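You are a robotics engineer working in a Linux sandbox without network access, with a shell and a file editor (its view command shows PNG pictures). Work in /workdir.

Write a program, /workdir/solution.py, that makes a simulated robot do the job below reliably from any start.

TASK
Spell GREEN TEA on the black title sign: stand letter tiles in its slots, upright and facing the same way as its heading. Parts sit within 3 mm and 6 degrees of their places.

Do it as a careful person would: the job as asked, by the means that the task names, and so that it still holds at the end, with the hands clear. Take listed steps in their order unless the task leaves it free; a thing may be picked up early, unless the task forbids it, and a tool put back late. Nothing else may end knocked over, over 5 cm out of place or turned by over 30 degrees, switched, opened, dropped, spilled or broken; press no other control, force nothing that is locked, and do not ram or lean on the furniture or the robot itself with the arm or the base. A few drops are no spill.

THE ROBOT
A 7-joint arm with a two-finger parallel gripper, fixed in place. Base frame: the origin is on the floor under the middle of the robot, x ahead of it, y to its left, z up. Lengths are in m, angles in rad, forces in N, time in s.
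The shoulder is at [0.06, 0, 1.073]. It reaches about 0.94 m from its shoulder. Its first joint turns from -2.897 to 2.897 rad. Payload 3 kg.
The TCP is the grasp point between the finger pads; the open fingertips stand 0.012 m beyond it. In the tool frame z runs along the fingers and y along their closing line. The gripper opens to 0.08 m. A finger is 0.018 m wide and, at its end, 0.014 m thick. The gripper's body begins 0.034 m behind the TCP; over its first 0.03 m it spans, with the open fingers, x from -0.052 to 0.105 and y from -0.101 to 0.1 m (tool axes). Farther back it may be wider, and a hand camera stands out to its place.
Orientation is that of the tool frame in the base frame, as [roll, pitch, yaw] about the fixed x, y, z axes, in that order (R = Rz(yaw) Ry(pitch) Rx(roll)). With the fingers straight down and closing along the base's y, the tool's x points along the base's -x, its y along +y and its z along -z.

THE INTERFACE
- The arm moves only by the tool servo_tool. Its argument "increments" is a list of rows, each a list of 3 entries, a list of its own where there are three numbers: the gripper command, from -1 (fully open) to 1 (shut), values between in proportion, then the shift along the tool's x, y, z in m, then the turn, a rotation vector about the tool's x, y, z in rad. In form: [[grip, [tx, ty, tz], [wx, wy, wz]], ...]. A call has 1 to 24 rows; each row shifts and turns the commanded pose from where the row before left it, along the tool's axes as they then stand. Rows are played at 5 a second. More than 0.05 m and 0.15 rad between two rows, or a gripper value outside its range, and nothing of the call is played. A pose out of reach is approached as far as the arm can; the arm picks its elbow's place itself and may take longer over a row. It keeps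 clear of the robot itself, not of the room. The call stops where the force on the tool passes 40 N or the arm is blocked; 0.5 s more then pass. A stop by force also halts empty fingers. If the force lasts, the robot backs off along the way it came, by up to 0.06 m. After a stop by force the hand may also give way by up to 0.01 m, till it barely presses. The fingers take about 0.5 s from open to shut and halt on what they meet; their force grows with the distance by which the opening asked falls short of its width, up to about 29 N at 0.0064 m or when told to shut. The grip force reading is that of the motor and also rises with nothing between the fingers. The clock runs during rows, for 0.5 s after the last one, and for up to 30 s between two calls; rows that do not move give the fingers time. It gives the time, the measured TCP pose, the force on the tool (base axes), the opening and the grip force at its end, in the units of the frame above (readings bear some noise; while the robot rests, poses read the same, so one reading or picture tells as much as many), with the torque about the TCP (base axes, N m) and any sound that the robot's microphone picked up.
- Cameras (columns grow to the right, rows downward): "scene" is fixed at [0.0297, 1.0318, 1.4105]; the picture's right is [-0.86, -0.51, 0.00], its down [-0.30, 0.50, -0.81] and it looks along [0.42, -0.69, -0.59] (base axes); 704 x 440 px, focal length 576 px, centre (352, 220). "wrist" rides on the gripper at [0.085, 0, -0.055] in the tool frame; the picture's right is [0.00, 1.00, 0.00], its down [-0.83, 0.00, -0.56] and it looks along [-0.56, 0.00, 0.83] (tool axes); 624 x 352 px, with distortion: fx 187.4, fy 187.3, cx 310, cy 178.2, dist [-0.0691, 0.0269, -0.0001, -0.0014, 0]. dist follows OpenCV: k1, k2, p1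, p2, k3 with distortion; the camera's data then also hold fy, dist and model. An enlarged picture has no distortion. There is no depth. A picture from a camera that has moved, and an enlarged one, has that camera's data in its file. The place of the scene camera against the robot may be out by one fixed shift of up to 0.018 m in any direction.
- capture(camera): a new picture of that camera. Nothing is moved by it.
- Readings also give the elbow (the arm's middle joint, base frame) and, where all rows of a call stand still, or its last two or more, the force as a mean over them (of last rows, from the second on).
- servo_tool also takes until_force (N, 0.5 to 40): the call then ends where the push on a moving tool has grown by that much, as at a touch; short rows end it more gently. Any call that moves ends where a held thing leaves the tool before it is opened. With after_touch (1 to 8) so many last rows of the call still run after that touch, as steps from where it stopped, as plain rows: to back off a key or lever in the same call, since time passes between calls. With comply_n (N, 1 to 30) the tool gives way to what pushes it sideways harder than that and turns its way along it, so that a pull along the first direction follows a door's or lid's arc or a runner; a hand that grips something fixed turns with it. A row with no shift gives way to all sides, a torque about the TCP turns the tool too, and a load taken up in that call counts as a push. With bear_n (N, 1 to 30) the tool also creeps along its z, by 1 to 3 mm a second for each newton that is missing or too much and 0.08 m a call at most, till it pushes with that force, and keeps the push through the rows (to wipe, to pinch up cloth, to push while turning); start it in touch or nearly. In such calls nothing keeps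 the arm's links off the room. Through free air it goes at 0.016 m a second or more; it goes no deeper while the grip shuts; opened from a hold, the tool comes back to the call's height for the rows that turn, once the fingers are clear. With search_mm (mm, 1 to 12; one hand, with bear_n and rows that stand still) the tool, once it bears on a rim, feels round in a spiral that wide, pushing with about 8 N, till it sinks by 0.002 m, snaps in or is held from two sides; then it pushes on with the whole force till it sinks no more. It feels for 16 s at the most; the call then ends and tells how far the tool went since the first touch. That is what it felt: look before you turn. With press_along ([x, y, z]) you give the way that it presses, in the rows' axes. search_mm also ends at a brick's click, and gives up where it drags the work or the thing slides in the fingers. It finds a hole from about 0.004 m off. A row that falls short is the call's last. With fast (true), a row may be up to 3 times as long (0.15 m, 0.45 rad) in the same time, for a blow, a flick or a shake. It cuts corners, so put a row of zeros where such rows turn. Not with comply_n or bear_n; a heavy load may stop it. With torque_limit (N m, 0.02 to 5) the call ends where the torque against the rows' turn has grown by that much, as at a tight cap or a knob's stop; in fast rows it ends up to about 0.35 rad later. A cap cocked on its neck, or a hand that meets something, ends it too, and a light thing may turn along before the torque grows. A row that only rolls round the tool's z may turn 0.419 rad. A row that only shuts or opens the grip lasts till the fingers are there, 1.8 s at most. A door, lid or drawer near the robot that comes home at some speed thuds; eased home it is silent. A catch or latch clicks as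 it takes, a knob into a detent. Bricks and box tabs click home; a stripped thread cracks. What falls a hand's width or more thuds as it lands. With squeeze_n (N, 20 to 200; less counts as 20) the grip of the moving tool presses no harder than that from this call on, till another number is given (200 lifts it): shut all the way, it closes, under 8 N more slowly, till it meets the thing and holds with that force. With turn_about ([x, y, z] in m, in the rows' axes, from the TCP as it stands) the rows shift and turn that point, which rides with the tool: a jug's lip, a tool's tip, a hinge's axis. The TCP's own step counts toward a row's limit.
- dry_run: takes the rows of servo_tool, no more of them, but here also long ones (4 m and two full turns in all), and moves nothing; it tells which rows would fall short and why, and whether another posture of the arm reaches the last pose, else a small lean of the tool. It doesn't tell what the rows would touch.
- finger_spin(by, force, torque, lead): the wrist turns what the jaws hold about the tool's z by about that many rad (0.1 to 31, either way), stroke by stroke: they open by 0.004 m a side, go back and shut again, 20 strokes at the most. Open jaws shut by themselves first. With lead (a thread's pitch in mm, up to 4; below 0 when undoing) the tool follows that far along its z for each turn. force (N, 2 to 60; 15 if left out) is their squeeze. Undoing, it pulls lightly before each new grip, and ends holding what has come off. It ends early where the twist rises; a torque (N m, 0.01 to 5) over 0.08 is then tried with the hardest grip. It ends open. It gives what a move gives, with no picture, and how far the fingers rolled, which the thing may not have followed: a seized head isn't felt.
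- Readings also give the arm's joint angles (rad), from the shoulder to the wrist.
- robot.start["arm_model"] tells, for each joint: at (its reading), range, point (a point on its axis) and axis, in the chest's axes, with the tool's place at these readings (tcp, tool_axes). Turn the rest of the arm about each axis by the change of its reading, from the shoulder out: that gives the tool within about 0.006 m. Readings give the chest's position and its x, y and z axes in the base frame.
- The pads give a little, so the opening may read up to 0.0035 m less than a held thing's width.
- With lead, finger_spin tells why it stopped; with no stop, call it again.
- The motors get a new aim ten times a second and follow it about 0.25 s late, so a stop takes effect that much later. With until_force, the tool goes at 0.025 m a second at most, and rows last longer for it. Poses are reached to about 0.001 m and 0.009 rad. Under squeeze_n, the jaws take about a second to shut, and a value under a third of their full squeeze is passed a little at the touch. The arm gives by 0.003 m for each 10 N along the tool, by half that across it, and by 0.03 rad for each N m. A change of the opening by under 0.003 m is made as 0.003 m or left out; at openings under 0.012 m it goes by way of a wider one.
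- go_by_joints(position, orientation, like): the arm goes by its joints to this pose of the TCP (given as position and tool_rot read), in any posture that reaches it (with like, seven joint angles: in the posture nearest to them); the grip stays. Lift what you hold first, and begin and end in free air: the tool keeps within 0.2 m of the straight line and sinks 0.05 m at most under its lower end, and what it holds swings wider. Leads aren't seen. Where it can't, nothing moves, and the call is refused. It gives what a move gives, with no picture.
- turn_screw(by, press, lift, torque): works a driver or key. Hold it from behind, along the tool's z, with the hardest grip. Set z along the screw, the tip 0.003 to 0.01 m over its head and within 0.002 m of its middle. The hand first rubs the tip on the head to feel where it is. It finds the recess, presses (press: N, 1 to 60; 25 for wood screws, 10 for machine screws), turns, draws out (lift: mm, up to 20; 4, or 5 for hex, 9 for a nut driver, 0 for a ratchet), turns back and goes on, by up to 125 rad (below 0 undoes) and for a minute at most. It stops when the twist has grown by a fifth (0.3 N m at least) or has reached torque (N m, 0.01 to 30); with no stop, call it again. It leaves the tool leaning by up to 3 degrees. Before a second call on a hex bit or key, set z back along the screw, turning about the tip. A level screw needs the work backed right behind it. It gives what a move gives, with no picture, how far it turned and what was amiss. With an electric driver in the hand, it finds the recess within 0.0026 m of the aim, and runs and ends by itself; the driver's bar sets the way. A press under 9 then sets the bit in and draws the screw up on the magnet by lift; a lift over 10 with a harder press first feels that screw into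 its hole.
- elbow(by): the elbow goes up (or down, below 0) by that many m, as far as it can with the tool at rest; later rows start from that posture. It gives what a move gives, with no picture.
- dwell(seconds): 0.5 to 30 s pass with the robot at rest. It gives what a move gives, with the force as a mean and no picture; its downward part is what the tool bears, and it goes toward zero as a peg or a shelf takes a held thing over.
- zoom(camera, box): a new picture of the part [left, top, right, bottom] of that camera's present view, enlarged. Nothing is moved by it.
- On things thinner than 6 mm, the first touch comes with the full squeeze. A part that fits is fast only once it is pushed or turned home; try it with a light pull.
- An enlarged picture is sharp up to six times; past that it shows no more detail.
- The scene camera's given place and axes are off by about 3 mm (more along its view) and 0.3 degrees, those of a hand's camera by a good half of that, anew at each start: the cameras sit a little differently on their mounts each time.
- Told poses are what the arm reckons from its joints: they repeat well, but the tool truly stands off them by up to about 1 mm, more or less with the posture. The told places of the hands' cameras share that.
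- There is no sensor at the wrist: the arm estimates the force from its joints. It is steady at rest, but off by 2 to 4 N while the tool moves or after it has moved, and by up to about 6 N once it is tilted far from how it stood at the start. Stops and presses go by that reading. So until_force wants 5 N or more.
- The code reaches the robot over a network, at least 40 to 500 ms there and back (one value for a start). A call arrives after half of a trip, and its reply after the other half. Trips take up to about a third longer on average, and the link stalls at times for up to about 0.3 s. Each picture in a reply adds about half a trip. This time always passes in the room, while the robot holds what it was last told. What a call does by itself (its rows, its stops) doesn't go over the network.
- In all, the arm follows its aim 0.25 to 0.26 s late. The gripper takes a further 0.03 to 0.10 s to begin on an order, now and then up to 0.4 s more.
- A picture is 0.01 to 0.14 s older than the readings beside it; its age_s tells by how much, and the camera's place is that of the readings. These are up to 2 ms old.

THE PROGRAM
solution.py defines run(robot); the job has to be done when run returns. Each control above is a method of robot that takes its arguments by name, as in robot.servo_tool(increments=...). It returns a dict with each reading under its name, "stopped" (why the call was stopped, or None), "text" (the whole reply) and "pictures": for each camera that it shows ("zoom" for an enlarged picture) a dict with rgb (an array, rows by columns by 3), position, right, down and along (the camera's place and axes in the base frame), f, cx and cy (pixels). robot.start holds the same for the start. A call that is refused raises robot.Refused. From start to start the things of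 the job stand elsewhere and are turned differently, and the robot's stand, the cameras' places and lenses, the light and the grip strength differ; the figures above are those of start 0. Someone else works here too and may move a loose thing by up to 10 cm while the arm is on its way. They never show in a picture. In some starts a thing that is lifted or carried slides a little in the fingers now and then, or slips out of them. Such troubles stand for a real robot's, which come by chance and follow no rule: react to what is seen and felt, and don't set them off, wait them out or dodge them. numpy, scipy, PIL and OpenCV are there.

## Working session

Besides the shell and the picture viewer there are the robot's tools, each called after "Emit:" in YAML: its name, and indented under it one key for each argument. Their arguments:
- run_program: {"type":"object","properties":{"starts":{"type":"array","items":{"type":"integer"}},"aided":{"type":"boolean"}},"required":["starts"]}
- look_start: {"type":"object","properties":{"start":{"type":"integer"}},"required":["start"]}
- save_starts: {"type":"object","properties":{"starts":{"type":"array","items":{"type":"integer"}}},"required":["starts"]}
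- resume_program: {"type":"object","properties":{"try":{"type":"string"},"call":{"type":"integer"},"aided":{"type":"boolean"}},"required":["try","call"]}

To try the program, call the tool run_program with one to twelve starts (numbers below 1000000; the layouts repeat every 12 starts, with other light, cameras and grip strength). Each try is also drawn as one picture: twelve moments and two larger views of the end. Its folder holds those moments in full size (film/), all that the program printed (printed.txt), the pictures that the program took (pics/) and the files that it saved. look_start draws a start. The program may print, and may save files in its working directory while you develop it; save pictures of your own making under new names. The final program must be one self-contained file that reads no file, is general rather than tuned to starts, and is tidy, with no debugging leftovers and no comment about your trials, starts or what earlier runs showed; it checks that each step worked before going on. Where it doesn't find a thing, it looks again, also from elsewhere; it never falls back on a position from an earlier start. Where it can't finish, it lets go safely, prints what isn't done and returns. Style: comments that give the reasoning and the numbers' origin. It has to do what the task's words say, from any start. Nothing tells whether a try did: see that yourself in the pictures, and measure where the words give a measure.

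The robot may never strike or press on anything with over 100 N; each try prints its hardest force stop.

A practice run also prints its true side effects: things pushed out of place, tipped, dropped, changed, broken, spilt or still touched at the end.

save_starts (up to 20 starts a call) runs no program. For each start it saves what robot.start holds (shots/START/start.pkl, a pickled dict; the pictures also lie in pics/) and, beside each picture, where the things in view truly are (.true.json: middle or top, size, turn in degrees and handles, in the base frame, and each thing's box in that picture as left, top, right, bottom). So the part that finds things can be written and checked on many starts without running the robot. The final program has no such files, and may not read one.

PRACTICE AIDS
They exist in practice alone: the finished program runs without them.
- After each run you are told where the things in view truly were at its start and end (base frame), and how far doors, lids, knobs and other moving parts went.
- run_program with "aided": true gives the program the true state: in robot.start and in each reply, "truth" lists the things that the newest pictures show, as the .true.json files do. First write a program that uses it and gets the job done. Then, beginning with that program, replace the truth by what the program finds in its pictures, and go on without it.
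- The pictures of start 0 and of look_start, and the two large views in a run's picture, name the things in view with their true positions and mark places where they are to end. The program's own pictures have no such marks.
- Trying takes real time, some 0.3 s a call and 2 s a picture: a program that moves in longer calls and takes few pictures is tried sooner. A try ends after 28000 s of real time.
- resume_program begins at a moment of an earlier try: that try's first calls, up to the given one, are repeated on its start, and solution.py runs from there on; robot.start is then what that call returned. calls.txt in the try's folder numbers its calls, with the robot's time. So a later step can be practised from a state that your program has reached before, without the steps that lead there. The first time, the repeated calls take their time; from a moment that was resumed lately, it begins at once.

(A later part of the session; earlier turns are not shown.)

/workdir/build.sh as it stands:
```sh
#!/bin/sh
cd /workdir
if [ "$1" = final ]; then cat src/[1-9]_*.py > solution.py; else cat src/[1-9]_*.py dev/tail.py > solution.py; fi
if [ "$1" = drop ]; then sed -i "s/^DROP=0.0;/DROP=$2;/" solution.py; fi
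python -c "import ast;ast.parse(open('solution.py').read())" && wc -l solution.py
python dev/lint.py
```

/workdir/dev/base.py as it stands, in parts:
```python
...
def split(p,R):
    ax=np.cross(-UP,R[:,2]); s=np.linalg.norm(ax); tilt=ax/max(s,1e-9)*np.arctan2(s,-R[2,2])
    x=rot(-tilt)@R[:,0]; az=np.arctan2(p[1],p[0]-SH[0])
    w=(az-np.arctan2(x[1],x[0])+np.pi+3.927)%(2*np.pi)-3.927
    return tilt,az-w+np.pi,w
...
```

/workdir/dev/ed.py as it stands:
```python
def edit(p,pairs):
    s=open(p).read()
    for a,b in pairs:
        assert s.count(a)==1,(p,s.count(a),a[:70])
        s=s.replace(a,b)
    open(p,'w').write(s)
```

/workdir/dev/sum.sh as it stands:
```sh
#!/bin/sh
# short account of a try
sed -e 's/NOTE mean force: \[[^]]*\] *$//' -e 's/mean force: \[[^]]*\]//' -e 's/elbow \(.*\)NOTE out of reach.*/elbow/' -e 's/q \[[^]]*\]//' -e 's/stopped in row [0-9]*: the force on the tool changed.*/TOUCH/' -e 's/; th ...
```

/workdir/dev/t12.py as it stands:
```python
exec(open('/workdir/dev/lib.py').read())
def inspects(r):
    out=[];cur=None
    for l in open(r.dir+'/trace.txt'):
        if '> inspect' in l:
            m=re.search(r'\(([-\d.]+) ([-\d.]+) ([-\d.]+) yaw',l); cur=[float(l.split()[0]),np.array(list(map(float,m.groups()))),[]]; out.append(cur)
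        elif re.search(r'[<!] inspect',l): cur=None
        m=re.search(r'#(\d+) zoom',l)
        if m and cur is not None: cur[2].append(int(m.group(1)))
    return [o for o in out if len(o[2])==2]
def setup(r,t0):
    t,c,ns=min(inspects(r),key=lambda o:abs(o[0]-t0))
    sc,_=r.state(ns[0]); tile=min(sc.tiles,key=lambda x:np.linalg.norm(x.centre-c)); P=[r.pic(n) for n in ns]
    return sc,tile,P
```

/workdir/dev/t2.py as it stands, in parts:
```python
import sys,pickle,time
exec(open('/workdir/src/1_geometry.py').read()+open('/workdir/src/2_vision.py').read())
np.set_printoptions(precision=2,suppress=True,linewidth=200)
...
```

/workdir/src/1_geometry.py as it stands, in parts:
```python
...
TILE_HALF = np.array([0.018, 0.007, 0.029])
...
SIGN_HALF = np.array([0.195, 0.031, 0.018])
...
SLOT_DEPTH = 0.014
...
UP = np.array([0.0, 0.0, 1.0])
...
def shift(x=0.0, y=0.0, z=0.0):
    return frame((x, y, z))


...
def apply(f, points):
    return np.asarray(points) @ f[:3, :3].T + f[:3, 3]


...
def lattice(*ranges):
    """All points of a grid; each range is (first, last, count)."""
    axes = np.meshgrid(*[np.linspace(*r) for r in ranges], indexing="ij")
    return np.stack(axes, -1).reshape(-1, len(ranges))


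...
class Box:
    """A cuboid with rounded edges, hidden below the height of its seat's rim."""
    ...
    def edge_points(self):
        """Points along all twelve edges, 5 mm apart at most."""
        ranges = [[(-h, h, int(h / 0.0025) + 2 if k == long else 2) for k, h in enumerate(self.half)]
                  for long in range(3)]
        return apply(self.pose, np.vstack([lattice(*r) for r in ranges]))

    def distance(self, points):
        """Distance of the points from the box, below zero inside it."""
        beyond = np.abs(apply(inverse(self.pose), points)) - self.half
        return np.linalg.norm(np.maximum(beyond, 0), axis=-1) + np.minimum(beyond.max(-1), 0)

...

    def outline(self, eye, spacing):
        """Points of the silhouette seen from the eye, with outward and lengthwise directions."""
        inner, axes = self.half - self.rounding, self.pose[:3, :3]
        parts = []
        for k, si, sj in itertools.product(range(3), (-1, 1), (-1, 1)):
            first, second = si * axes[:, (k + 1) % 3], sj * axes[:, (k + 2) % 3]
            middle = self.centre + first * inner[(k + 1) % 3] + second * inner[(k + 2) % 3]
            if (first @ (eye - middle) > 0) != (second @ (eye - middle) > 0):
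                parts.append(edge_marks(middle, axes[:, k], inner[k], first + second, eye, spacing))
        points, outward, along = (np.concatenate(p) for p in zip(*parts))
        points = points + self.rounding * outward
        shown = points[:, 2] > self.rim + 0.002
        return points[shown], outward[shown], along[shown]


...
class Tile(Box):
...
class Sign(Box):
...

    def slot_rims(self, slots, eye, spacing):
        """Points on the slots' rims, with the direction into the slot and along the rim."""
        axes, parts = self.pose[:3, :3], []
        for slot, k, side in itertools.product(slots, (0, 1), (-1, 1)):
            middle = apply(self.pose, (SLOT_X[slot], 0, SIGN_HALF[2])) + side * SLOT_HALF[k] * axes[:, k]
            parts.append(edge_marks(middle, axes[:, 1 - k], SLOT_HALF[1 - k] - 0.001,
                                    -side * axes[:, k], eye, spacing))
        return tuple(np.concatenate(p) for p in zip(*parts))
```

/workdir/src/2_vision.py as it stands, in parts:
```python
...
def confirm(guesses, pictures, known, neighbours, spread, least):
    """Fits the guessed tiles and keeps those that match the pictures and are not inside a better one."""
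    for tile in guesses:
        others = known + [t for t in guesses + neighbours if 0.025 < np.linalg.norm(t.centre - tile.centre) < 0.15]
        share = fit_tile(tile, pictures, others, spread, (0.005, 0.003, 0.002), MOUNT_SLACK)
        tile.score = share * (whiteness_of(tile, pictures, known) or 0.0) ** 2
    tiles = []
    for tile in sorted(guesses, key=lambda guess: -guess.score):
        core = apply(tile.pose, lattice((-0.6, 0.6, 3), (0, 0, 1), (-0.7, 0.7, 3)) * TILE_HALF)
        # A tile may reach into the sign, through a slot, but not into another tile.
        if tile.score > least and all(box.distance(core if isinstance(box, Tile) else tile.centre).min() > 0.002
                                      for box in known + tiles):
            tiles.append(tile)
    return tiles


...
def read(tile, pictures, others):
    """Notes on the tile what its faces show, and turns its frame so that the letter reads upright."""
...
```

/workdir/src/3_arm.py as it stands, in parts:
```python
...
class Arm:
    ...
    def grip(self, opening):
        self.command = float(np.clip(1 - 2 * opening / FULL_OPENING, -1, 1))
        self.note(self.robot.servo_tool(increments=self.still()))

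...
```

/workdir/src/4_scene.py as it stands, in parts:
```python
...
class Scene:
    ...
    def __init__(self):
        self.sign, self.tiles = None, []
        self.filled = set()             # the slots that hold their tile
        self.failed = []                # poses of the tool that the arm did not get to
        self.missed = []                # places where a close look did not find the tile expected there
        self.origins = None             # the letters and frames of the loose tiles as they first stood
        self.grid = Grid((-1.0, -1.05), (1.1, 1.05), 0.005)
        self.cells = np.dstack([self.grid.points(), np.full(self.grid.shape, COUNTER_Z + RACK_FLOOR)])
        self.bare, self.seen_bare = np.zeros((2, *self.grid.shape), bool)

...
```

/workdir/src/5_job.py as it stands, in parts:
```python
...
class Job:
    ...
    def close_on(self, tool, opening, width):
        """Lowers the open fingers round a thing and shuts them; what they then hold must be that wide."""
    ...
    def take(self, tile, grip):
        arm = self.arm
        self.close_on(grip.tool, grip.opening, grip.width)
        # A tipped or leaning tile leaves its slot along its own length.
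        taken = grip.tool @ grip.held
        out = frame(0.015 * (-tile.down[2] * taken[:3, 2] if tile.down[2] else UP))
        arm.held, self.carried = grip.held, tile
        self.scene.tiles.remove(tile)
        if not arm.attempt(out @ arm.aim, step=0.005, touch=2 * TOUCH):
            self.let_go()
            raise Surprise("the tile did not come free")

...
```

```bash
cd /workdir && sh dev/sum.sh runs/019_start9 190 '|> take|< inspect' | sed -n '1,200p' | tail -50
```

```text
 569.2 > take Tile[E 0.93 (0.4445 0.5682 0.8378 yaw 64.4 tilt 0.0) up [0. 0. 1.] rim 0.816 sc 0.93] Grip[c 0.00 (0.4445 0.5682 0.8558 yaw 64.4 tilt 0.0) open 0.034 sp 0.121 roll -3.29]
 577.1 ! take the fingers met something on their way down
 609.5 > take_stock [10] [-0.51972064 -0.70988568] [1.08064785 1.0207932 ]
 609.5 > stand_up Tile[E 0.93 (0.4446 0.5617 0.8430 yaw 153.7 tilt 90.0) up [-0. -1. -0.] rim 0.800 sc 1.00]
 631.6 < inspect Tile[E 0.93 (0.4452 0.5694 0.8378 yaw 64.4 tilt 0.0) up [0. 0. 1.] rim 0.816 sc 0.97] 
 631.6 > stand_up Tile[E 0.93 (0.4452 0.5694 0.8378 yaw 64.4 tilt 0.0) up [0. 0. 1.] rim 0.816 sc 0.97]
 631.6 > take Tile[E 0.93 (0.4452 0.5694 0.8378 yaw 64.4 tilt 0.0) up [0. 0. 1.] rim 0.816 sc 0.97] Grip[c 0.00 (0.4452 0.5694 0.8558 yaw 154.4 tilt 0.0) open 0.056 sp 0.120 roll 1.42]
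 648.6 ! take the fingers met something on their way down
 674.6 > take_stock [8] [-0.35425502 -0.5583476 ] [1.13947378 1.0799349 ]
 674.6 > stand_up Tile[E 0.93 (0.4439 0.5616 0.8430 yaw 154.0 tilt 90.0) up [-0. -1. -0.] rim 0.800 sc 1.00]
 695.1 < inspect Tile[E 0.93 (0.4452 0.5693 0.8375 yaw 64.0 tilt 0.0) up [0. 0. 1.] rim 0.816 sc 0.94] 
 695.1 > stand_up Tile[E 0.93 (0.4452 0.5693 0.8375 yaw 64.0 tilt 0.0) up [0. 0. 1.] rim 0.816 sc 0.94]
 695.1 > take Tile[E 0.93 (0.4452 0.5693 0.8375 yaw 64.0 tilt 0.0) up [0. 0. 1.] rim 0.816 sc 0.94] Grip[c 0.30 (0.4417 0.5621 0.8555 yaw -116.0 tilt 0.0) open 0.034 sp 0.127 roll -0.14]
 709.7 ! take the fingers met something on their way down
 742.7 > take_stock [10] [-0.45345176 -0.6658687 ] [1.18742053 1.12798553]
 742.7 > stand_up Tile[E 0.94 (0.4446 0.5621 0.8430 yaw 154.1 tilt 90.0) up [-0. -1. -0.] rim 0.800 sc 0.97]
 767.1 < inspect Tile[E 0.94 (0.4461 0.5699 0.8375 yaw -116.1 tilt 0.0) up [-0. -0.  1.] rim 0.816 sc 0.93] 
 767.1 > stand_up Tile[E 0.94 (0.4461 0.5699 0.8375 yaw -116.1 tilt 0.0) up [-0. -0.  1.] rim 0.816 sc 0.93]
 767.1 > take Tile[E 0.94 (0.4461 0.5699 0.8375 yaw -116.1 tilt 0.0) up [-0. -0.  1.] rim 0.816 sc 0.93] Grip[c 0.30 (0.4497 0.5770 0.8555 yaw -116.1 tilt 0.0) open 0.034 sp 0.111 roll -0.14
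 780.3 ! take the fingers met something on their way down
 809.9 > take_stock [10] [-0.51972064 -0.70988568] [1.08064785 1.0207932 ]
 809.9 > stand_up Tile[E 0.92 (0.4460 0.5634 0.8430 yaw 153.5 tilt 90.0) up [-0. -1. -0.] rim 0.800 sc 1.00]
 832.2 < inspect Tile[E 0.92 (0.4467 0.5710 0.8379 yaw 63.8 tilt 0.0) up [0. 0. 1.] rim 0.816 sc 0.96] 
 832.2 > stand_up Tile[E 0.92 (0.4467 0.5710 0.8379 yaw 63.8 tilt 0.0) up [0. 0. 1.] rim 0.816 sc 0.96]
 832.2 > take Tile[E 0.92 (0.4467 0.5710 0.8379 yaw 63.8 tilt 0.0) up [0. 0. 1.] rim 0.816 sc 0.96] Grip[c 0.30 (0.4502 0.5782 0.8559 yaw 63.8 tilt 0.0) open 0.034 sp 0.109 roll -3.28]
 840.5 ! take the fingers met something on their way down
 871.6 > take_stock [8] [-0.35425502 -0.5583476 ] [1.13947378 1.0799349 ]
 871.6 > stand_up Tile[E 0.93 (0.4460 0.5643 0.8430 yaw 153.8 tilt 90.0) up [-0. -1. -0.] rim 0.800 sc 1.00]
 893.8 < inspect Tile[E 0.93 (0.4471 0.5720 0.8377 yaw 64.0 tilt 0.0) up [0. 0. 1.] rim 0.816 sc 0.97] 
 893.8 > stand_up Tile[E 0.93 (0.4471 0.5720 0.8377 yaw 64.0 tilt 0.0) up [0. 0. 1.] rim 0.816 sc 0.97]
 893.8 > take Tile[E 0.93 (0.4471 0.5720 0.8377 yaw 64.0 tilt 0.0) up [0. 0. 1.] rim 0.816 sc 0.97] Grip[c 0.36 (0.4471 0.5720 0.8557 yaw -116.0 tilt 10.3) open 0.034 sp 0.078 roll -0.14]
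 907.3 ! take the fingers met something on their way down
 936.7 > take_stock [10] [-0.45345176 -0.6658687 ] [1.18742053 1.12798553]
 936.7 > stand_up Tile[E 0.94 (0.4465 0.5650 0.8430 yaw 154.1 tilt 90.0) up [-0. -1. -0.] rim 0.800 sc 1.00]
 959.9 < inspect Tile[E 0.94 (0.4476 0.5729 0.8379 yaw -116.0 tilt 0.0) up [-0. -0.  1.] rim 0.816 sc 0.95] 
 959.9 > stand_up Tile[E 0.94 (0.4476 0.5729 0.8379 yaw -116.0 tilt 0.0) up [-0. -0.  1.] rim 0.816 sc 0.95]
 959.9 > take Tile[E 0.94 (0.4476 0.5729 0.8379 yaw -116.0 tilt 0.0) up [-0. -0.  1.] rim 0.816 sc 0.95] Grip[c 0.30 (0.4476 0.5729 0.8589 yaw 64.0 tilt 0.0) open 0.034 sp 0.115 roll -3.28]
 968.3 ! take the fingers met something on their way down
1000.1 > take_stock [10] [-0.51972064 -0.70988568] [1.08064785 1.0207932 ]
1000.1 > stand_up Tile[E 0.92 (0.4478 0.5658 0.8430 yaw 153.6 tilt 90.0) up [-0. -1. -0.] rim 0.800 sc 1.00]
1021.9 < inspect Tile[E 0.92 (0.4487 0.5734 0.8376 yaw 63.9 tilt 0.0) up [ 0. -0.  1.] rim 0.816 sc 0.95] 
1021.9 > stand_up Tile[E 0.92 (0.4487 0.5734 0.8376 yaw 63.9 tilt 0.0) up [ 0. -0.  1.] rim 0.816 sc 0.95]
1021.9 > take Tile[E 0.92 (0.4487 0.5734 0.8376 yaw 63.9 tilt 0.0) up [ 0. -0.  1.] rim 0.816 sc 0.95] Grip[c 0.27 (0.4487 0.5734 0.8556 yaw -26.1 tilt 0.0) open 0.048 sp 0.114 roll -1.71]
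1032.6 ! take the fingers met something on their way down
1059.9 > take_stock [8] [-0.35425502 -0.5583476 ] [1.13947378 1.0799349 ]
1059.9 > stand_up Tile[E 0.94 (0.4477 0.5660 0.8430 yaw 153.6 tilt 90.0) up [-0. -1. -0.] rim 0.800 sc 1.00]
1080.9 < inspect Tile[E 0.94 (0.4490 0.5737 0.8377 yaw 64.3 tilt 0.0) up [0. 0. 1.] rim 0.816 sc 0.93] 
1080.9 > stand_up Tile[E 0.94 (0.4490 0.5737 0.8377 yaw 64.3 tilt 0.0) up [0. 0. 1.] rim 0.816 sc 0.93]
1080.9 > take Tile[E 0.94 (0.4490 0.5737 0.8377 yaw 64.3 tilt 0.0) up [0. 0. 1.] rim 0.816 sc 0.93] Grip[c 0.36 (0.4490 0.5737 0.8557 yaw -115.7 tilt 10.3) open 0.034 sp 0.148 roll -0.15]
1094.5 ! take the fingers met something on their way down
```

View /workdir/runs/019_start9/film.png

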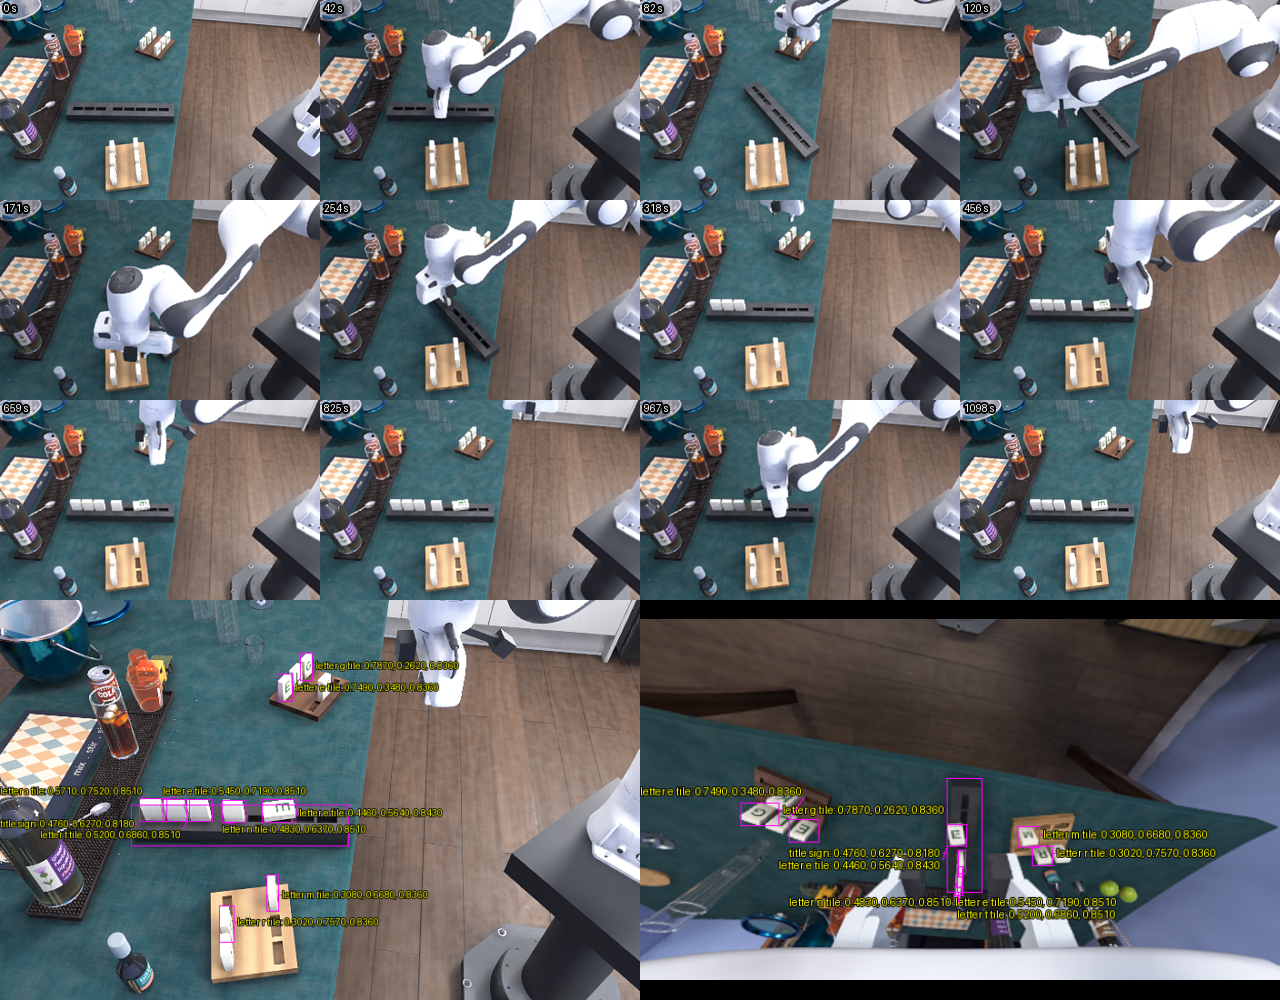

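```bash
cd /workdir && cat > /tmp/e2.py <<'EOF'
exec(open('dev/ed.py').read())
edit('src/1_geometry.py',[
("""    def outline(self, eye, spacing):
""","""    def overlaps(self, tile):
        \"\"\"Whether the tile's core reaches into this box, so that the two cannot both be right.\"\"\"
        core = apply(tile.pose, lattice((-0.6, 0.6, 3), (0, 0, 1), (-0.7, 0.7, 3)) * TILE_HALF)
        return self.distance(core).min() < 0.002

    def outline(self, eye, spacing):
"""),
("""    def slot_rims(self, slots, eye, spacing):
""","""    def overlaps(self, tile):
        \"\"\"A tile may reach into the sign through a slot, but not with its middle, nor below the slots' floors.\"\"\"
        solid = Box(self.pose @ shift(z=-SLOT_DEPTH / 2), SIGN_HALF - SLOT_DEPTH / 2 * UP)
        return self.distance(tile.centre) < 0.002 or solid.distance(tile.edge_points()).min() < -0.005

    def slot_rims(self, slots, eye, spacing):
"""),
])
edit('src/2_vision.py',[
("""        core = apply(tile.pose, lattice((-0.6, 0.6, 3), (0, 0, 1), (-0.7, 0.7, 3)) * TILE_HALF)
        # A tile may reach into the sign, through a slot, but not into another tile.
        if tile.score > least and all(box.distance(core if isinstance(box, Tile) else tile.centre).min() > 0.002
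                                      for box in known + tiles):
""","""        if tile.score > least and not any(box.overlaps(tile) for box in known + tiles):
"""),
])
edit('src/4_scene.py',[
("# places where a close look did not find the tile expected there","# places where the tile expected there was not found or not got hold of"),
])
edit('src/5_job.py',[
("""        self.close_on(grip.tool, grip.opening, grip.width)
        # A tipped""","""        self.scene.missed.append(tile.centre)       # till it has worked
        self.close_on(grip.tool, grip.opening, grip.width)
        self.scene.missed.pop()
        # A tipped"""),
])
EOF
python /tmp/e2.py && ./build.sh drop 0.5; cat dev/replay.py; cat dev/t13.py; sh dev/sum.sh runs/019_start6 170 '|> take ' | tail -32
```

```text
1850 solution.py
unknown attribute __name__ 1840
unknown attribute __dict__ 1816
exec(open('/workdir/dev/lib.py').read())
class Done(BaseException): pass
class Replay:
    """gives the logged replies in order, up to call `last`"""
    Refused=KeyError
    def __init__(s,name,last): s.r=Run(name); s.start=s.r.start; s.n=0; s.last=last
    def __getattr__(s,name):
        def call(**kw):
            s.n+=1
            if s.n>s.last: raise Done()
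            f,k,rep=s.r.calls[s.n]
            if f!=name: print('diverged',s.n,f,name); raise Done()
            if f=='zoom': s.r.n=s.n; return s.r.zoom(**kw)
            return rep
        return call
def replay(name,t0):
    r=Run(name); last=max(int(m.group(2)) for m in (re.match(r' *([\d.]+) +#(\d+) ',l) for l in open(r.dir+'/trace.txt')) if m and float(m.group(1))<=t0)
    j=Job(Replay(name,last))
    try: j.work()
    except Done: pass
    return j
# close looks at fallen tiles: does the search find them without the earlier pose?
exec(open('/workdir/dev/t12.py').read())
if not os.path.exists('/workdir/dev/fallen.pkl'):
    C=[]
    for name in sorted(os.listdir('/workdir/runs')):
        if name[:3] not in ('014','015','016'): continue
        r=Run(name)
        for t0,c,ns in inspects(r):
            sc,_=r.state(ns[0]); tile=min(sc.tiles,key=lambda x:np.linalg.norm(x.centre-c))
            if tile.lean<0.3: continue
            sc,tile,P=setup(r,t0); nb=[o for o in sc.tiles if o is not tile]
            g=[Tile(tile.pose)]; confirm(g,P,sc.sign_boxes()+nb,[],[0.005]*3+[0.15]*3,0.75)
            print(name,t0,round(float(g[0].score),2),g[0].pose[2,:3])
            if g[0].score>0.8: C.append((name,t0,g[0].pose))
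    pickle.dump(C,open('/workdir/dev/fallen.pkl','wb'))
C=pickle.load(open('/workdir/dev/fallen.pkl','rb')); ok=0; R={}
for name,t0,pose in C:
    r=R.setdefault(name,None) or Run(name); R[name]=r
    sc,tile,P=setup(r,t0); nb=[o for o in sc.tiles if o is not tile]
    found=find_tiles(P,tile.centre[:2]-0.05,tile.centre[:2]+0.05,sc.sign_boxes(),nb,lambda s:tile.distance(s)<0.02,[tile.pose]*len(sys.argv[1:]))
    seen=min(found,key=lambda o:apart(o.pose,pose)[0],default=None)
    if seen: seen.succeed(Tile(pose))
    good=seen is not None and apart(seen.pose,pose)[0]<0.005 and apart(seen.pose,pose)[1]<0.15
    ok+=good
    if not good: print('BAD',name,t0,seen and (apart(seen.pose,pose),seen.score))
print(ok,len(C))
 112.9 > take Tile[T 0.99 (0.1361 0.6206 0.8283 yaw 147.6 tilt 0.0) up [-0.  0.  1.] rim 0.800 sc 1.00] Grip[c 0.00 (0.1361 0.6206 0.8463 yaw -32.4 tilt 0.0) open 0.034 s
 150.2 > take Tile[N 0.93 (0.7087 0.1230 0.8352 yaw -19.7 tilt 0.0) up [-0.  0.  1.] rim 0.816 sc 1.00] Grip[c 0.00 (0.7087 0.1230 0.8532 yaw -19.7 tilt 0.0) open 0.034 s
 181.2       #122 3 [0.5165, 0.4627, 0.8676] F [-1.2, -0.5, 1.2] w 0.0139  stopped in row 3: it sank and bears again, or is held from two sides  | the tool went since the
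 190.0 > take Tile[E 0.91 (0.6513 0.2273 0.8351 yaw -19.1 tilt 0.0) up [ 0. -0.  1.] rim 0.816 sc 0.99] Grip[c 0.00 (0.6513 0.2273 0.8531 yaw -19.1 tilt 0.0) open 0.034 s
 203.2 ! DROP on purpose
 250.2 > take Tile[E 0.92 (0.2941 0.6488 0.8351 yaw -32.3 tilt 0.0) up [0. 0. 1.] rim 0.816 sc 0.99] Grip[c 0.00 (0.2941 0.6488 0.8531 yaw -32.3 tilt 0.0) open 0.034 sp 0
 264.7 ! DROP on purpose
 288.9 > stand_up Tile[E 0.92 (0.3676 0.6493 0.8070 yaw 3.5 tilt 90.0) up [ 0. -1. -0.] rim 0.800 sc 1.00]
 309.2 > stand_up Tile[E 0.94 (0.3708 0.6510 0.8070 yaw 4.0 tilt 90.0) up [ 0. -1. -0.] rim 0.800 sc 1.00]
 309.2 > take Tile[E 0.94 (0.3708 0.6510 0.8070 yaw 4.0 tilt 90.0) up [ 0. -1. -0.] rim 0.800 sc 1.00] Grip[c 0.80 (0.3725 0.6261 0.8175 yaw -86.0 tilt 0.0) open 0.056 sp
 324.9 > set_down (0.4000 0.4000 0.8070 yaw 139.6 tilt 90.0)
 330.1       #205 24 [0.4153, 0.4187, 0.9179] F [-2.8, -1.0, 1.4] w 0.0  stopped in row 24: the held thing left the tool heard: thud
 358.8 > stand_up Tile[E 0.93 (0.3969 0.3951 0.8070 yaw 140.6 tilt 90.0) up [ 0. -1. -0.] rim 0.800 sc 1.00]
 379.5 > stand_up Tile[E 0.94 (0.3976 0.3959 0.8070 yaw 140.3 tilt 90.0) up [-0. -1.  0.] rim 0.800 sc 1.00]
 379.5 > take Tile[E 0.94 (0.3976 0.3959 0.8070 yaw 140.3 tilt 90.0) up [-0. -1.  0.] rim 0.800 sc 1.00] Grip[c 1.34 (0.3816 0.3767 0.8175 yaw -129.7 tilt 15.5) open 0.05
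 390.1 > set_down (0.5000 0.3000 0.8290 yaw -115.7 tilt 0.0)
 395.4       #240 24 [0.4767, 0.3142, 0.9535] F [-3.0, -1.0, 1.4] w 0.0  stopped in row 24: the held thing left the tool heard: thud
 423.7 > stand_up Tile[E 0.93 (0.5350 0.3441 0.8070 yaw -95.0 tilt 90.0) up [ 0. -1.  0.] rim 0.800 sc 0.99]
 446.4 > stand_up Tile[E 0.94 (0.5386 0.3469 0.8070 yaw -94.4 tilt 90.0) up [-0. -1.  0.] rim 0.800 sc 1.00]
 446.4 > take Tile[E 0.94 (0.5386 0.3469 0.8070 yaw -94.4 tilt 90.0) up [-0. -1.  0.] rim 0.800 sc 1.00] Grip[c 0.60 (0.5380 0.3389 0.8175 yaw -94.4 tilt 0.0) open 0.078 
 462.5 > set_down (0.4000 0.4000 0.8070 yaw 139.6 tilt 90.0)
 467.3       #274 22 [0.3942, 0.4053, 0.9391] F [-2.0, -0.5, -0.6] w 0.0  stopped in row 21: the held thing left the tool heard: thud
 489.5 > stand_up Tile[E 0.93 (0.4079 0.3946 0.8070 yaw 148.8 tilt 90.0) up [ 0. -1.  0.] rim 0.800 sc 1.00]
 507.6 > stand_up Tile[E 0.93 (0.4089 0.3955 0.8070 yaw 148.5 tilt 90.0) up [-0. -1.  0.] rim 0.800 sc 1.00]
 507.6 > take Tile[E 0.93 (0.4089 0.3955 0.8070 yaw 148.5 tilt 90.0) up [-0. -1.  0.] rim 0.800 sc 1.00] Grip[c 1.80 (0.3933 0.3699 0.8175 yaw -121.5 tilt 0.0) open 0.056
 519.3 > set_down (0.5000 0.3000 0.8290 yaw -115.7 tilt 0.0)
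 532.9 > stand_up Tile[None 0.00 (0.5049 0.5173 0.8289 yaw 151.7 tilt 9.6) up [0.08 0.15 0.99] rim 0.800 sc 0.95]
 547.7 > take Tile[E 0.93 (0.4980 0.3001 0.8283 yaw -114.7 tilt 0.0) up [ 0. -0.  1.] rim 0.800 sc 1.00] Grip[c 0.00 (0.4980 0.3001 0.8463 yaw -114.7 tilt 0.0) open 0.034
 578.9 > take Tile[G 0.93 (0.7396 0.1946 0.8355 yaw -19.6 tilt 0.0) up [ 0. -0.  1.] rim 0.816 sc 1.00] Grip[c 0.00 (0.7396 0.1946 0.8535 yaw -19.6 tilt 0.0) open 0.034 s
 677.8 > take Tile[R 0.92 (0.2553 0.6748 0.8355 yaw -32.7 tilt 0.0) up [0. 0. 1.] rim 0.816 sc 0.99] Grip[c 0.00 (0.2553 0.6748 0.8535 yaw 147.3 tilt 0.0) open 0.034 sp 0
 747.9 > take Tile[E 0.93 (0.5119 0.5216 0.8285 yaw -33.0 tilt 0.0) up [ 0. -0.  1.] rim 0.800 sc 1.00] Grip[c 0.57 (0.5119 0.5216 0.8495 yaw -33.0 tilt 0.0) open 0.026 s
 771.5       #456 3 [0.4483, 0.5082, 0.8723] F [-2.5, 0.1, 0.8] w 0.0139  stopped in row 3: it sank and bears again, or is held from two sides  | the tool went since the 
```

```bash
cd /workdir && cat > dev/slips.py <<'EOF'
import re,glob,sys,collections
for d in sorted(glob.glob('runs/0*')):
    if d[5:8]<sys.argv[1]: continue
    try: L=open(d+'/trace.txt').read().split('\n')
    except: continue
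    out=[]; cur=None
    for l in L:
        m=re.search(r'> take Tile.*tilt ([\d.]+)\) up.*Grip\[c ([\d.]+).*open ([\d.]+)',l)
        if m: cur=[ 'F' if float(m.group(1))>30 else 'u', int(1000*float(m.group(3))),'']; out.append(cur)
        elif cur and 'DROP on' in l: cur[2]='d'
        elif cur and ('left the tool' in l or 'slipped' in l) and cur[2]=='': cur[2]='!'
        elif cur and '! take' in l: cur[2]='x'
    print(d[5:],' '.join('%s%d%s'%tuple(c) for c in out))
EOF
python dev/slips.py 012; grep -A12 '309.2 > take' runs/019_start6/trace.txt | cut -c1-200
```

```text
014_start7 u34! F56! F56! F56 u34 u34 u34 u34! u34d u56 u34d u56d u26 u34 u34 u34! u34 u34! u34! u34
014_start8 u34 u46d u56 u34d u34d u34d u34 u34d u34 u34d u34d u34 u34d F56 F56 u34 u34 u34 u34! F56 u34 F34 F34! F34 u34 u34
015_start0 u34
015_start1 u34
015_start2 u46
015_start3 u34
016_start0 u34 u34 u34 u34d u34 u26d u34 u34 u34 u34
016_start1 u34d
016_start2 u46d F70 F56 u34 u34 u34 u34 u34 u34 u46d u56 F56 u34 u34
016_start3 u34d F56 u34 u34 u34 u34d u34d F56 F56 u34 u34d u34 u34d F78 F56 u34 F34 F34 u34 u34 u34d F56 u34
017_start1 u34d F56 F78 F56 u34 u34 u34d u34 u34 u34d F78 F56 u34 F34 u34 u34 u34 u34d u34d F56 u34 u34
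017_start4 u34d u34d F56 u34 u34 u34 u34 u34 u34 u34d F56 u34 u34
017_start5 u34d u34 u34 u34 u34 u34 u34 u34 u34
017_start6 u34 u34d u34d u34 u34 u34d F34 u34 u34d F56 u34 u34 u34 u34d
018_start10 u57 u26 u34 u34 u34d u34d u34 u34 u34! u34d u34 u34
018_start11 u34 u34 u34 u34d u34 u34 u34 u34 u34d u34
018_start6 u34 u34d u34d u34d F56! u34 u34d u34 u34 u34 u34 u34
018_start9 u34 u34 u34d u26 u34 u34d u34 u34 u34 u34 u34d u34d u34
019_start10 u57 u26 u34 u34 u34d F34 u34 u34d u34 u34 u34
019_start6 u34 u34 u34 u34 u34d u34d F56! F56! F78! F56 u34 u34 u34 u26
019_start9 u34 u34 u34d u34 u34 u34d u56x u34x u34x u56x u34x u34x u34x u34x u34x u48x u34x
 309.2 > take Tile[E 0.94 (0.3708 0.6510 0.8070 yaw 4.0 tilt 90.0) up [ 0. -1. -0.] rim 0.800 sc 1.00] Grip[c 0.80 (0.3725 0.6261 0.8175 yaw -86.0 tilt 0.0) open 0.056 sp 0.105 roll -0.53]
 309.2       #199 dry every row is in reach
 317.1       #200 1 [0.2739, 0.704, 0.9329] F [-1.6, 0.4, 2.0] w 0.0558 q [1.12, 0.74, 0.22, 1.34, -0.16, 1.08, -0.27]  NOTE mean force: [-1.45, 0.51, 1.91]
 319.5       #201 9 [0.3713, 0.6258, 0.8527] F [-2.7, -0.2, 0.2] w 0.0558 q [0.97, 0.73, 0.17, 1.58, -0.14, 0.84, -0.45]  
 321.9       #202 9 [0.3711, 0.626, 0.8173] F [-1.8, -0.2, 0.0] w 0.0558 q [0.97, 0.79, 0.16, 1.57, -0.16, 0.79, -0.44]  
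 323.4       #203 1 [0.3711, 0.6259, 0.8173] F [-2.0, -0.3, 0.3] w 0.0353 q [0.97, 0.79, 0.16, 1.57, -0.16, 0.79, -0.44]  NOTE mean force: [-1.84, -0.3, 0.25]
 324.9       TRUTH letter e tile [0.37, 0.652, 0.822] 3.0 90
 324.9       #204 5 [0.3711, 0.6259, 0.8326] F [-1.0, 0.8, -0.9] w 0.0353 q [0.97, 0.77, 0.16, 1.58, -0.15, 0.82, -0.45]  
 324.9 > set_down (0.4000 0.4000 0.8070 yaw 139.6 tilt 90.0)
 330.1       TRUTH letter e tile [0.398, 0.397, 0.807] 140.0 90
 330.1       #205 24 [0.4153, 0.4187, 0.9179] F [-2.8, -1.0, 1.4] w 0.0 q [0.36, 0.25, 0.51, 2.21, -0.18, 0.73, -3.02] stopped in row 24: the held thing left the tool; the commanded pose is now the me
 330.1 ! set_down the tile slipped out of the fingers
 330.1 ! stand_up the tile slipped out of the fingers
```

```bash
cd /workdir && for r in 019_start6 018_start6 017_start6 019_start10 014_start7; do echo $r; grep '< measure_held' runs/$r/trace.txt | cut -c1-90; done; grep -B1 -A8 '379.5 > take' runs/019_start6/trace.txt | cut -c1-170; grep -A9 '446.4 > take' runs/019_start6/trace.txt | cut -c1-170
```

```text
019_start6
  58.1 < measure_held True [ 3.9   0.38 18.68] [ 0.12 -0.09 -0.  ]
  92.2 < measure_held True [ 0.92  0.48 17.85] [-0.1  -0.17  0.  ]
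 130.9 < measure_held True [ 1.18  0.44 16.94] [-0.03  0.16 -0.01]
 171.0 < measure_held True [ 4.46  0.41 17.27] [ 0.06 -0.22 -0.  ]
 203.2 < measure_held True [ 1.75  0.27 17.55] [ 0.42  0.21 -0.01]
 526.7 < measure_held True [-29.58   0.1   10.98] [ 69.42 -68.83 -68.87]
 561.5 < measure_held True [ 0.3   0.43 17.49] [ 0.02 -0.08 -0.  ]
 592.9 < measure_held True [ 1.16  0.4  18.58] [ 0.11 -0.63  0.  ]
 691.1 < measure_held True [ 1.24  0.38 17.51] [ 0.12  0.02 -0.02]
 761.6 < measure_held True [ 1.9   0.39 22.09] [0.08 0.04 0.  ]
018_start6
  56.0 < measure_held True [ 4.85  0.4  19.98] [0.06 0.09 0.  ]
 244.9 < measure_held True [ 6.08  0.37 19.9 ] [ 0.12  0.2  -0.  ]
 322.5 < measure_held True [-18.64   0.78  12.19] [-61.27 -60.85  73.64]
 412.0 < measure_held True [ 0.05  0.43 18.07] [ 0.04 -0.15  0.  ]
 771.2 < measure_held True [ 0.88  0.43 17.2 ] [ 0.03 -0.23 -0.  ]
 802.8 < measure_held True [ 1.1  0.4 17.4] [ 0.12 -0.03 -0.01]
 839.2 < measure_held True [ 3.75  0.45 18.21] [-0.05  0.08 -0.02]
 874.3 < measure_held True [ 4.01  0.43 19.14] [0.02 0.1  0.01]
 917.1 < measure_held True [ 4.73  0.34 19.49] [ 0.2  -0.05 -0.01]
017_start6
  55.2 < measure_held True [ 4.56  0.43 18.59] [ 0.    0.21 -0.01]
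 225.6 < measure_held True [12.04  0.44 18.01] [-0.05 -0.01 -0.01]
 270.4 < measure_held True [ 1.39  0.34 18.22] [ 0.19  0.   -0.01]
 372.6 < measure_held True [-15.89   0.47  12.97] [-2.000e-02 -7.439e+01 -1.900e-01]
 400.1 < measure_held True [ 1.43  0.66 17.72] [-0.53 -0.03  0.02]
 500.5 < measure_held True [-20.93  -0.35  12.82] [ 65.53 -64.93 -71.1 ]
 534.2 < measure_held True [ 4.46  0.43 18.56] [0.02 0.06 0.  ]
 567.6 < measure_held True [ 1.07  0.43 28.54] [ 0.03 -0.56  0.02]
 597.0 < measure_held True [ 0.56  0.27 31.9 ] [ 0.33 -1.69  0.02]
 639.7 < measure_held True [ 3.58  0.48 18.28] [-0.09  0.29  0.01]
019_start10
 100.5 < measure_held True [ 1.57 -2.4  16.93] [-0.4  15.29  0.12]
 182.8 < measure_held True [-0.82 -2.25 17.4 ] [-0.68 -0.21  0.06]
 227.1 < measure_held True [-3.04 -2.49 15.74] [-0.06  0.32  0.03]
 274.0 < measure_held True [-2.72 -2.4  19.72] [-0.31 -0.07  0.07]
 413.8 < measure_held True [-18.77  -2.52  14.92] [-7.000e-02 -7.432e+01  2.500e-01]
 450.9 < measure_held True [-0.73 -2.66 17.8 ] [0.39 0.23 0.03]
 575.4 < measure_held True [-0.45 -2.5  16.31] [-0.08 -0.12  0.12]
 631.1 < measure_held True [-2.75 -2.55 17.71] [-0.04  0.04  0.15]
 672.7 < measure_held True [ 0.06 -2.44 17.38] [-0.19 -0.05  0.06]
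014_start7
 303.7 < measure_held True [-14.77   0.58  12.02] [ 55.43 -55.74 -76.73]
 344.6 < measure_held True [-1.62  0.67 17.48] [-0.25 -0.3   0.01]
 392.1 < measure_held True [ 0.53  0.67 16.19] [-0.27  0.27  0.02]
 474.9 < measure_held True [-1.4   0.7  18.05] [-0.35 -0.37  0.  ]
 634.0 < measure_held True [10.9   0.59 16.98] [19.43 19.57 88.37]
 842.1 < measure_held True [-12.07   0.7   16.63] [-0.07 -5.75 -0.  ]
 893.5 < measure_held True [ 1.92  0.87 19.22] [-0.64 -0.27  0.02]
 932.9 < measure_held True [-1.59  0.71 17.48] [-0.37 -0.28  0.01]
1117.1 < measure_held True [ 0.72  0.67 16.63] [-0.29 -1.53  0.02]
1267.2 < measure_held True [ 0.02  0.4  17.64] [ 0.27 -0.13  0.  ]
 379.5 > stand_up Tile[E 0.94 (0.3976 0.3959 0.8070 yaw 140.3 tilt 90.0) up [-0. -1.  0.] rim 0.800 sc 1.00]
 379.5 > take Tile[E 0.94 (0.3976 0.3959 0.8070 yaw 140.3 tilt 90.0) up [-0. -1.  0.] rim 0.800 sc 1.00] Grip[c 1.34 (0.3816 0.3767 0.8175 yaw -129.7 tilt 15.5) open 0.05
 379.5       #234 dry every row is in reach
 383.1       #235 1 [0.5058, 0.3843, 0.9321] F [-2.0, 0.6, 1.4] w 0.0561 q [0.4, 0.31, 0.32, 2.06, -0.13, 0.79, -0.08]  NOTE mean force: [-1.96, 0.64, 1.37]
 385.4       #236 9 [0.3815, 0.3768, 0.8514] F [-0.6, -0.5, 0.5] w 0.0561 q [0.55, 0.24, 0.24, 2.57, -0.39, 0.09, 0.29]  
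 387.6       #237 8 [0.382, 0.3776, 0.8168] F [-0.8, -1.3, 0.7] w 0.0561 q [0.69, 0.34, 0.08, 2.53, -0.48, 0.0, 0.38]  
 388.6       #238 1 [0.382, 0.3775, 0.8168] F [-0.8, -1.3, 0.7] w 0.0353 q [0.69, 0.34, 0.08, 2.53, -0.48, 0.0, 0.38]  NOTE mean force: [-0.8, -1.28, 0.67]
 390.1       TRUTH letter e tile [0.399, 0.397, 0.822] 140.0 90
 390.1       #239 5 [0.3826, 0.3776, 0.8319] F [-1.3, -0.1, -0.3] w 0.0353 q [0.63, 0.3, 0.15, 2.55, -0.45, 0.04, 0.34]  
 390.1 > set_down (0.5000 0.3000 0.8290 yaw -115.7 tilt 0.0)
 446.4 > take Tile[E 0.94 (0.5386 0.3469 0.8070 yaw -94.4 tilt 90.0) up [-0. -1.  0.] rim 0.800 sc 1.00] Grip[c 0.60 (0.5380 0.3389 0.8175 yaw -94.4 tilt 0.0) open 0.078 
 446.4       #268 dry every row is in reach
 453.2       #269 1 [0.4668, 0.2606, 0.9324] F [-2.8, -0.3, 1.2] w 0.0779 q [0.33, 0.02, 0.24, 2.44, -0.0, 0.68, -2.49]  NOTE mean force: [-2.89, -0.34, 1.28]
 457.2       #270 17 [0.5379, 0.3395, 0.8523] F [-2.6, -0.1, 1.1] w 0.0779 q [0.46, 0.44, 0.15, 2.09, -0.11, 0.62, -0.81]  
 459.4       #271 8 [0.5385, 0.3393, 0.817] F [-1.7, -0.5, 0.9] w 0.0779 q [0.5, 0.52, 0.11, 2.08, -0.1, 0.55, -0.81]  
 460.9       #272 1 [0.5386, 0.3393, 0.817] F [-1.6, -0.6, 0.8] w 0.0571 q [0.5, 0.52, 0.11, 2.08, -0.1, 0.55, -0.81]  NOTE mean force: [-1.66, -0.53, 0.87]
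 462.5       TRUTH letter e tile [0.539, 0.346, 0.822] -94.0 90
 462.5       #273 5 [0.5383, 0.3394, 0.8319] F [-1.0, 0.0, -0.7] w 0.0571 q [0.49, 0.48, 0.12, 2.08, -0.1, 0.58, -0.82]  
 462.5 > set_down (0.4000 0.4000 0.8070 yaw 139.6 tilt 90.0)
 467.3       TRUTH letter e tile [0.41, 0.397, 0.807] 149.0 90
```

```bash
cd /workdir && ./build.sh && (timeout 550 python dev/t13.py h | tail -3)
```

```text
1850 solution.py
unknown attribute __name__ 1840
unknown attribute __dict__ 1816
31 31
```

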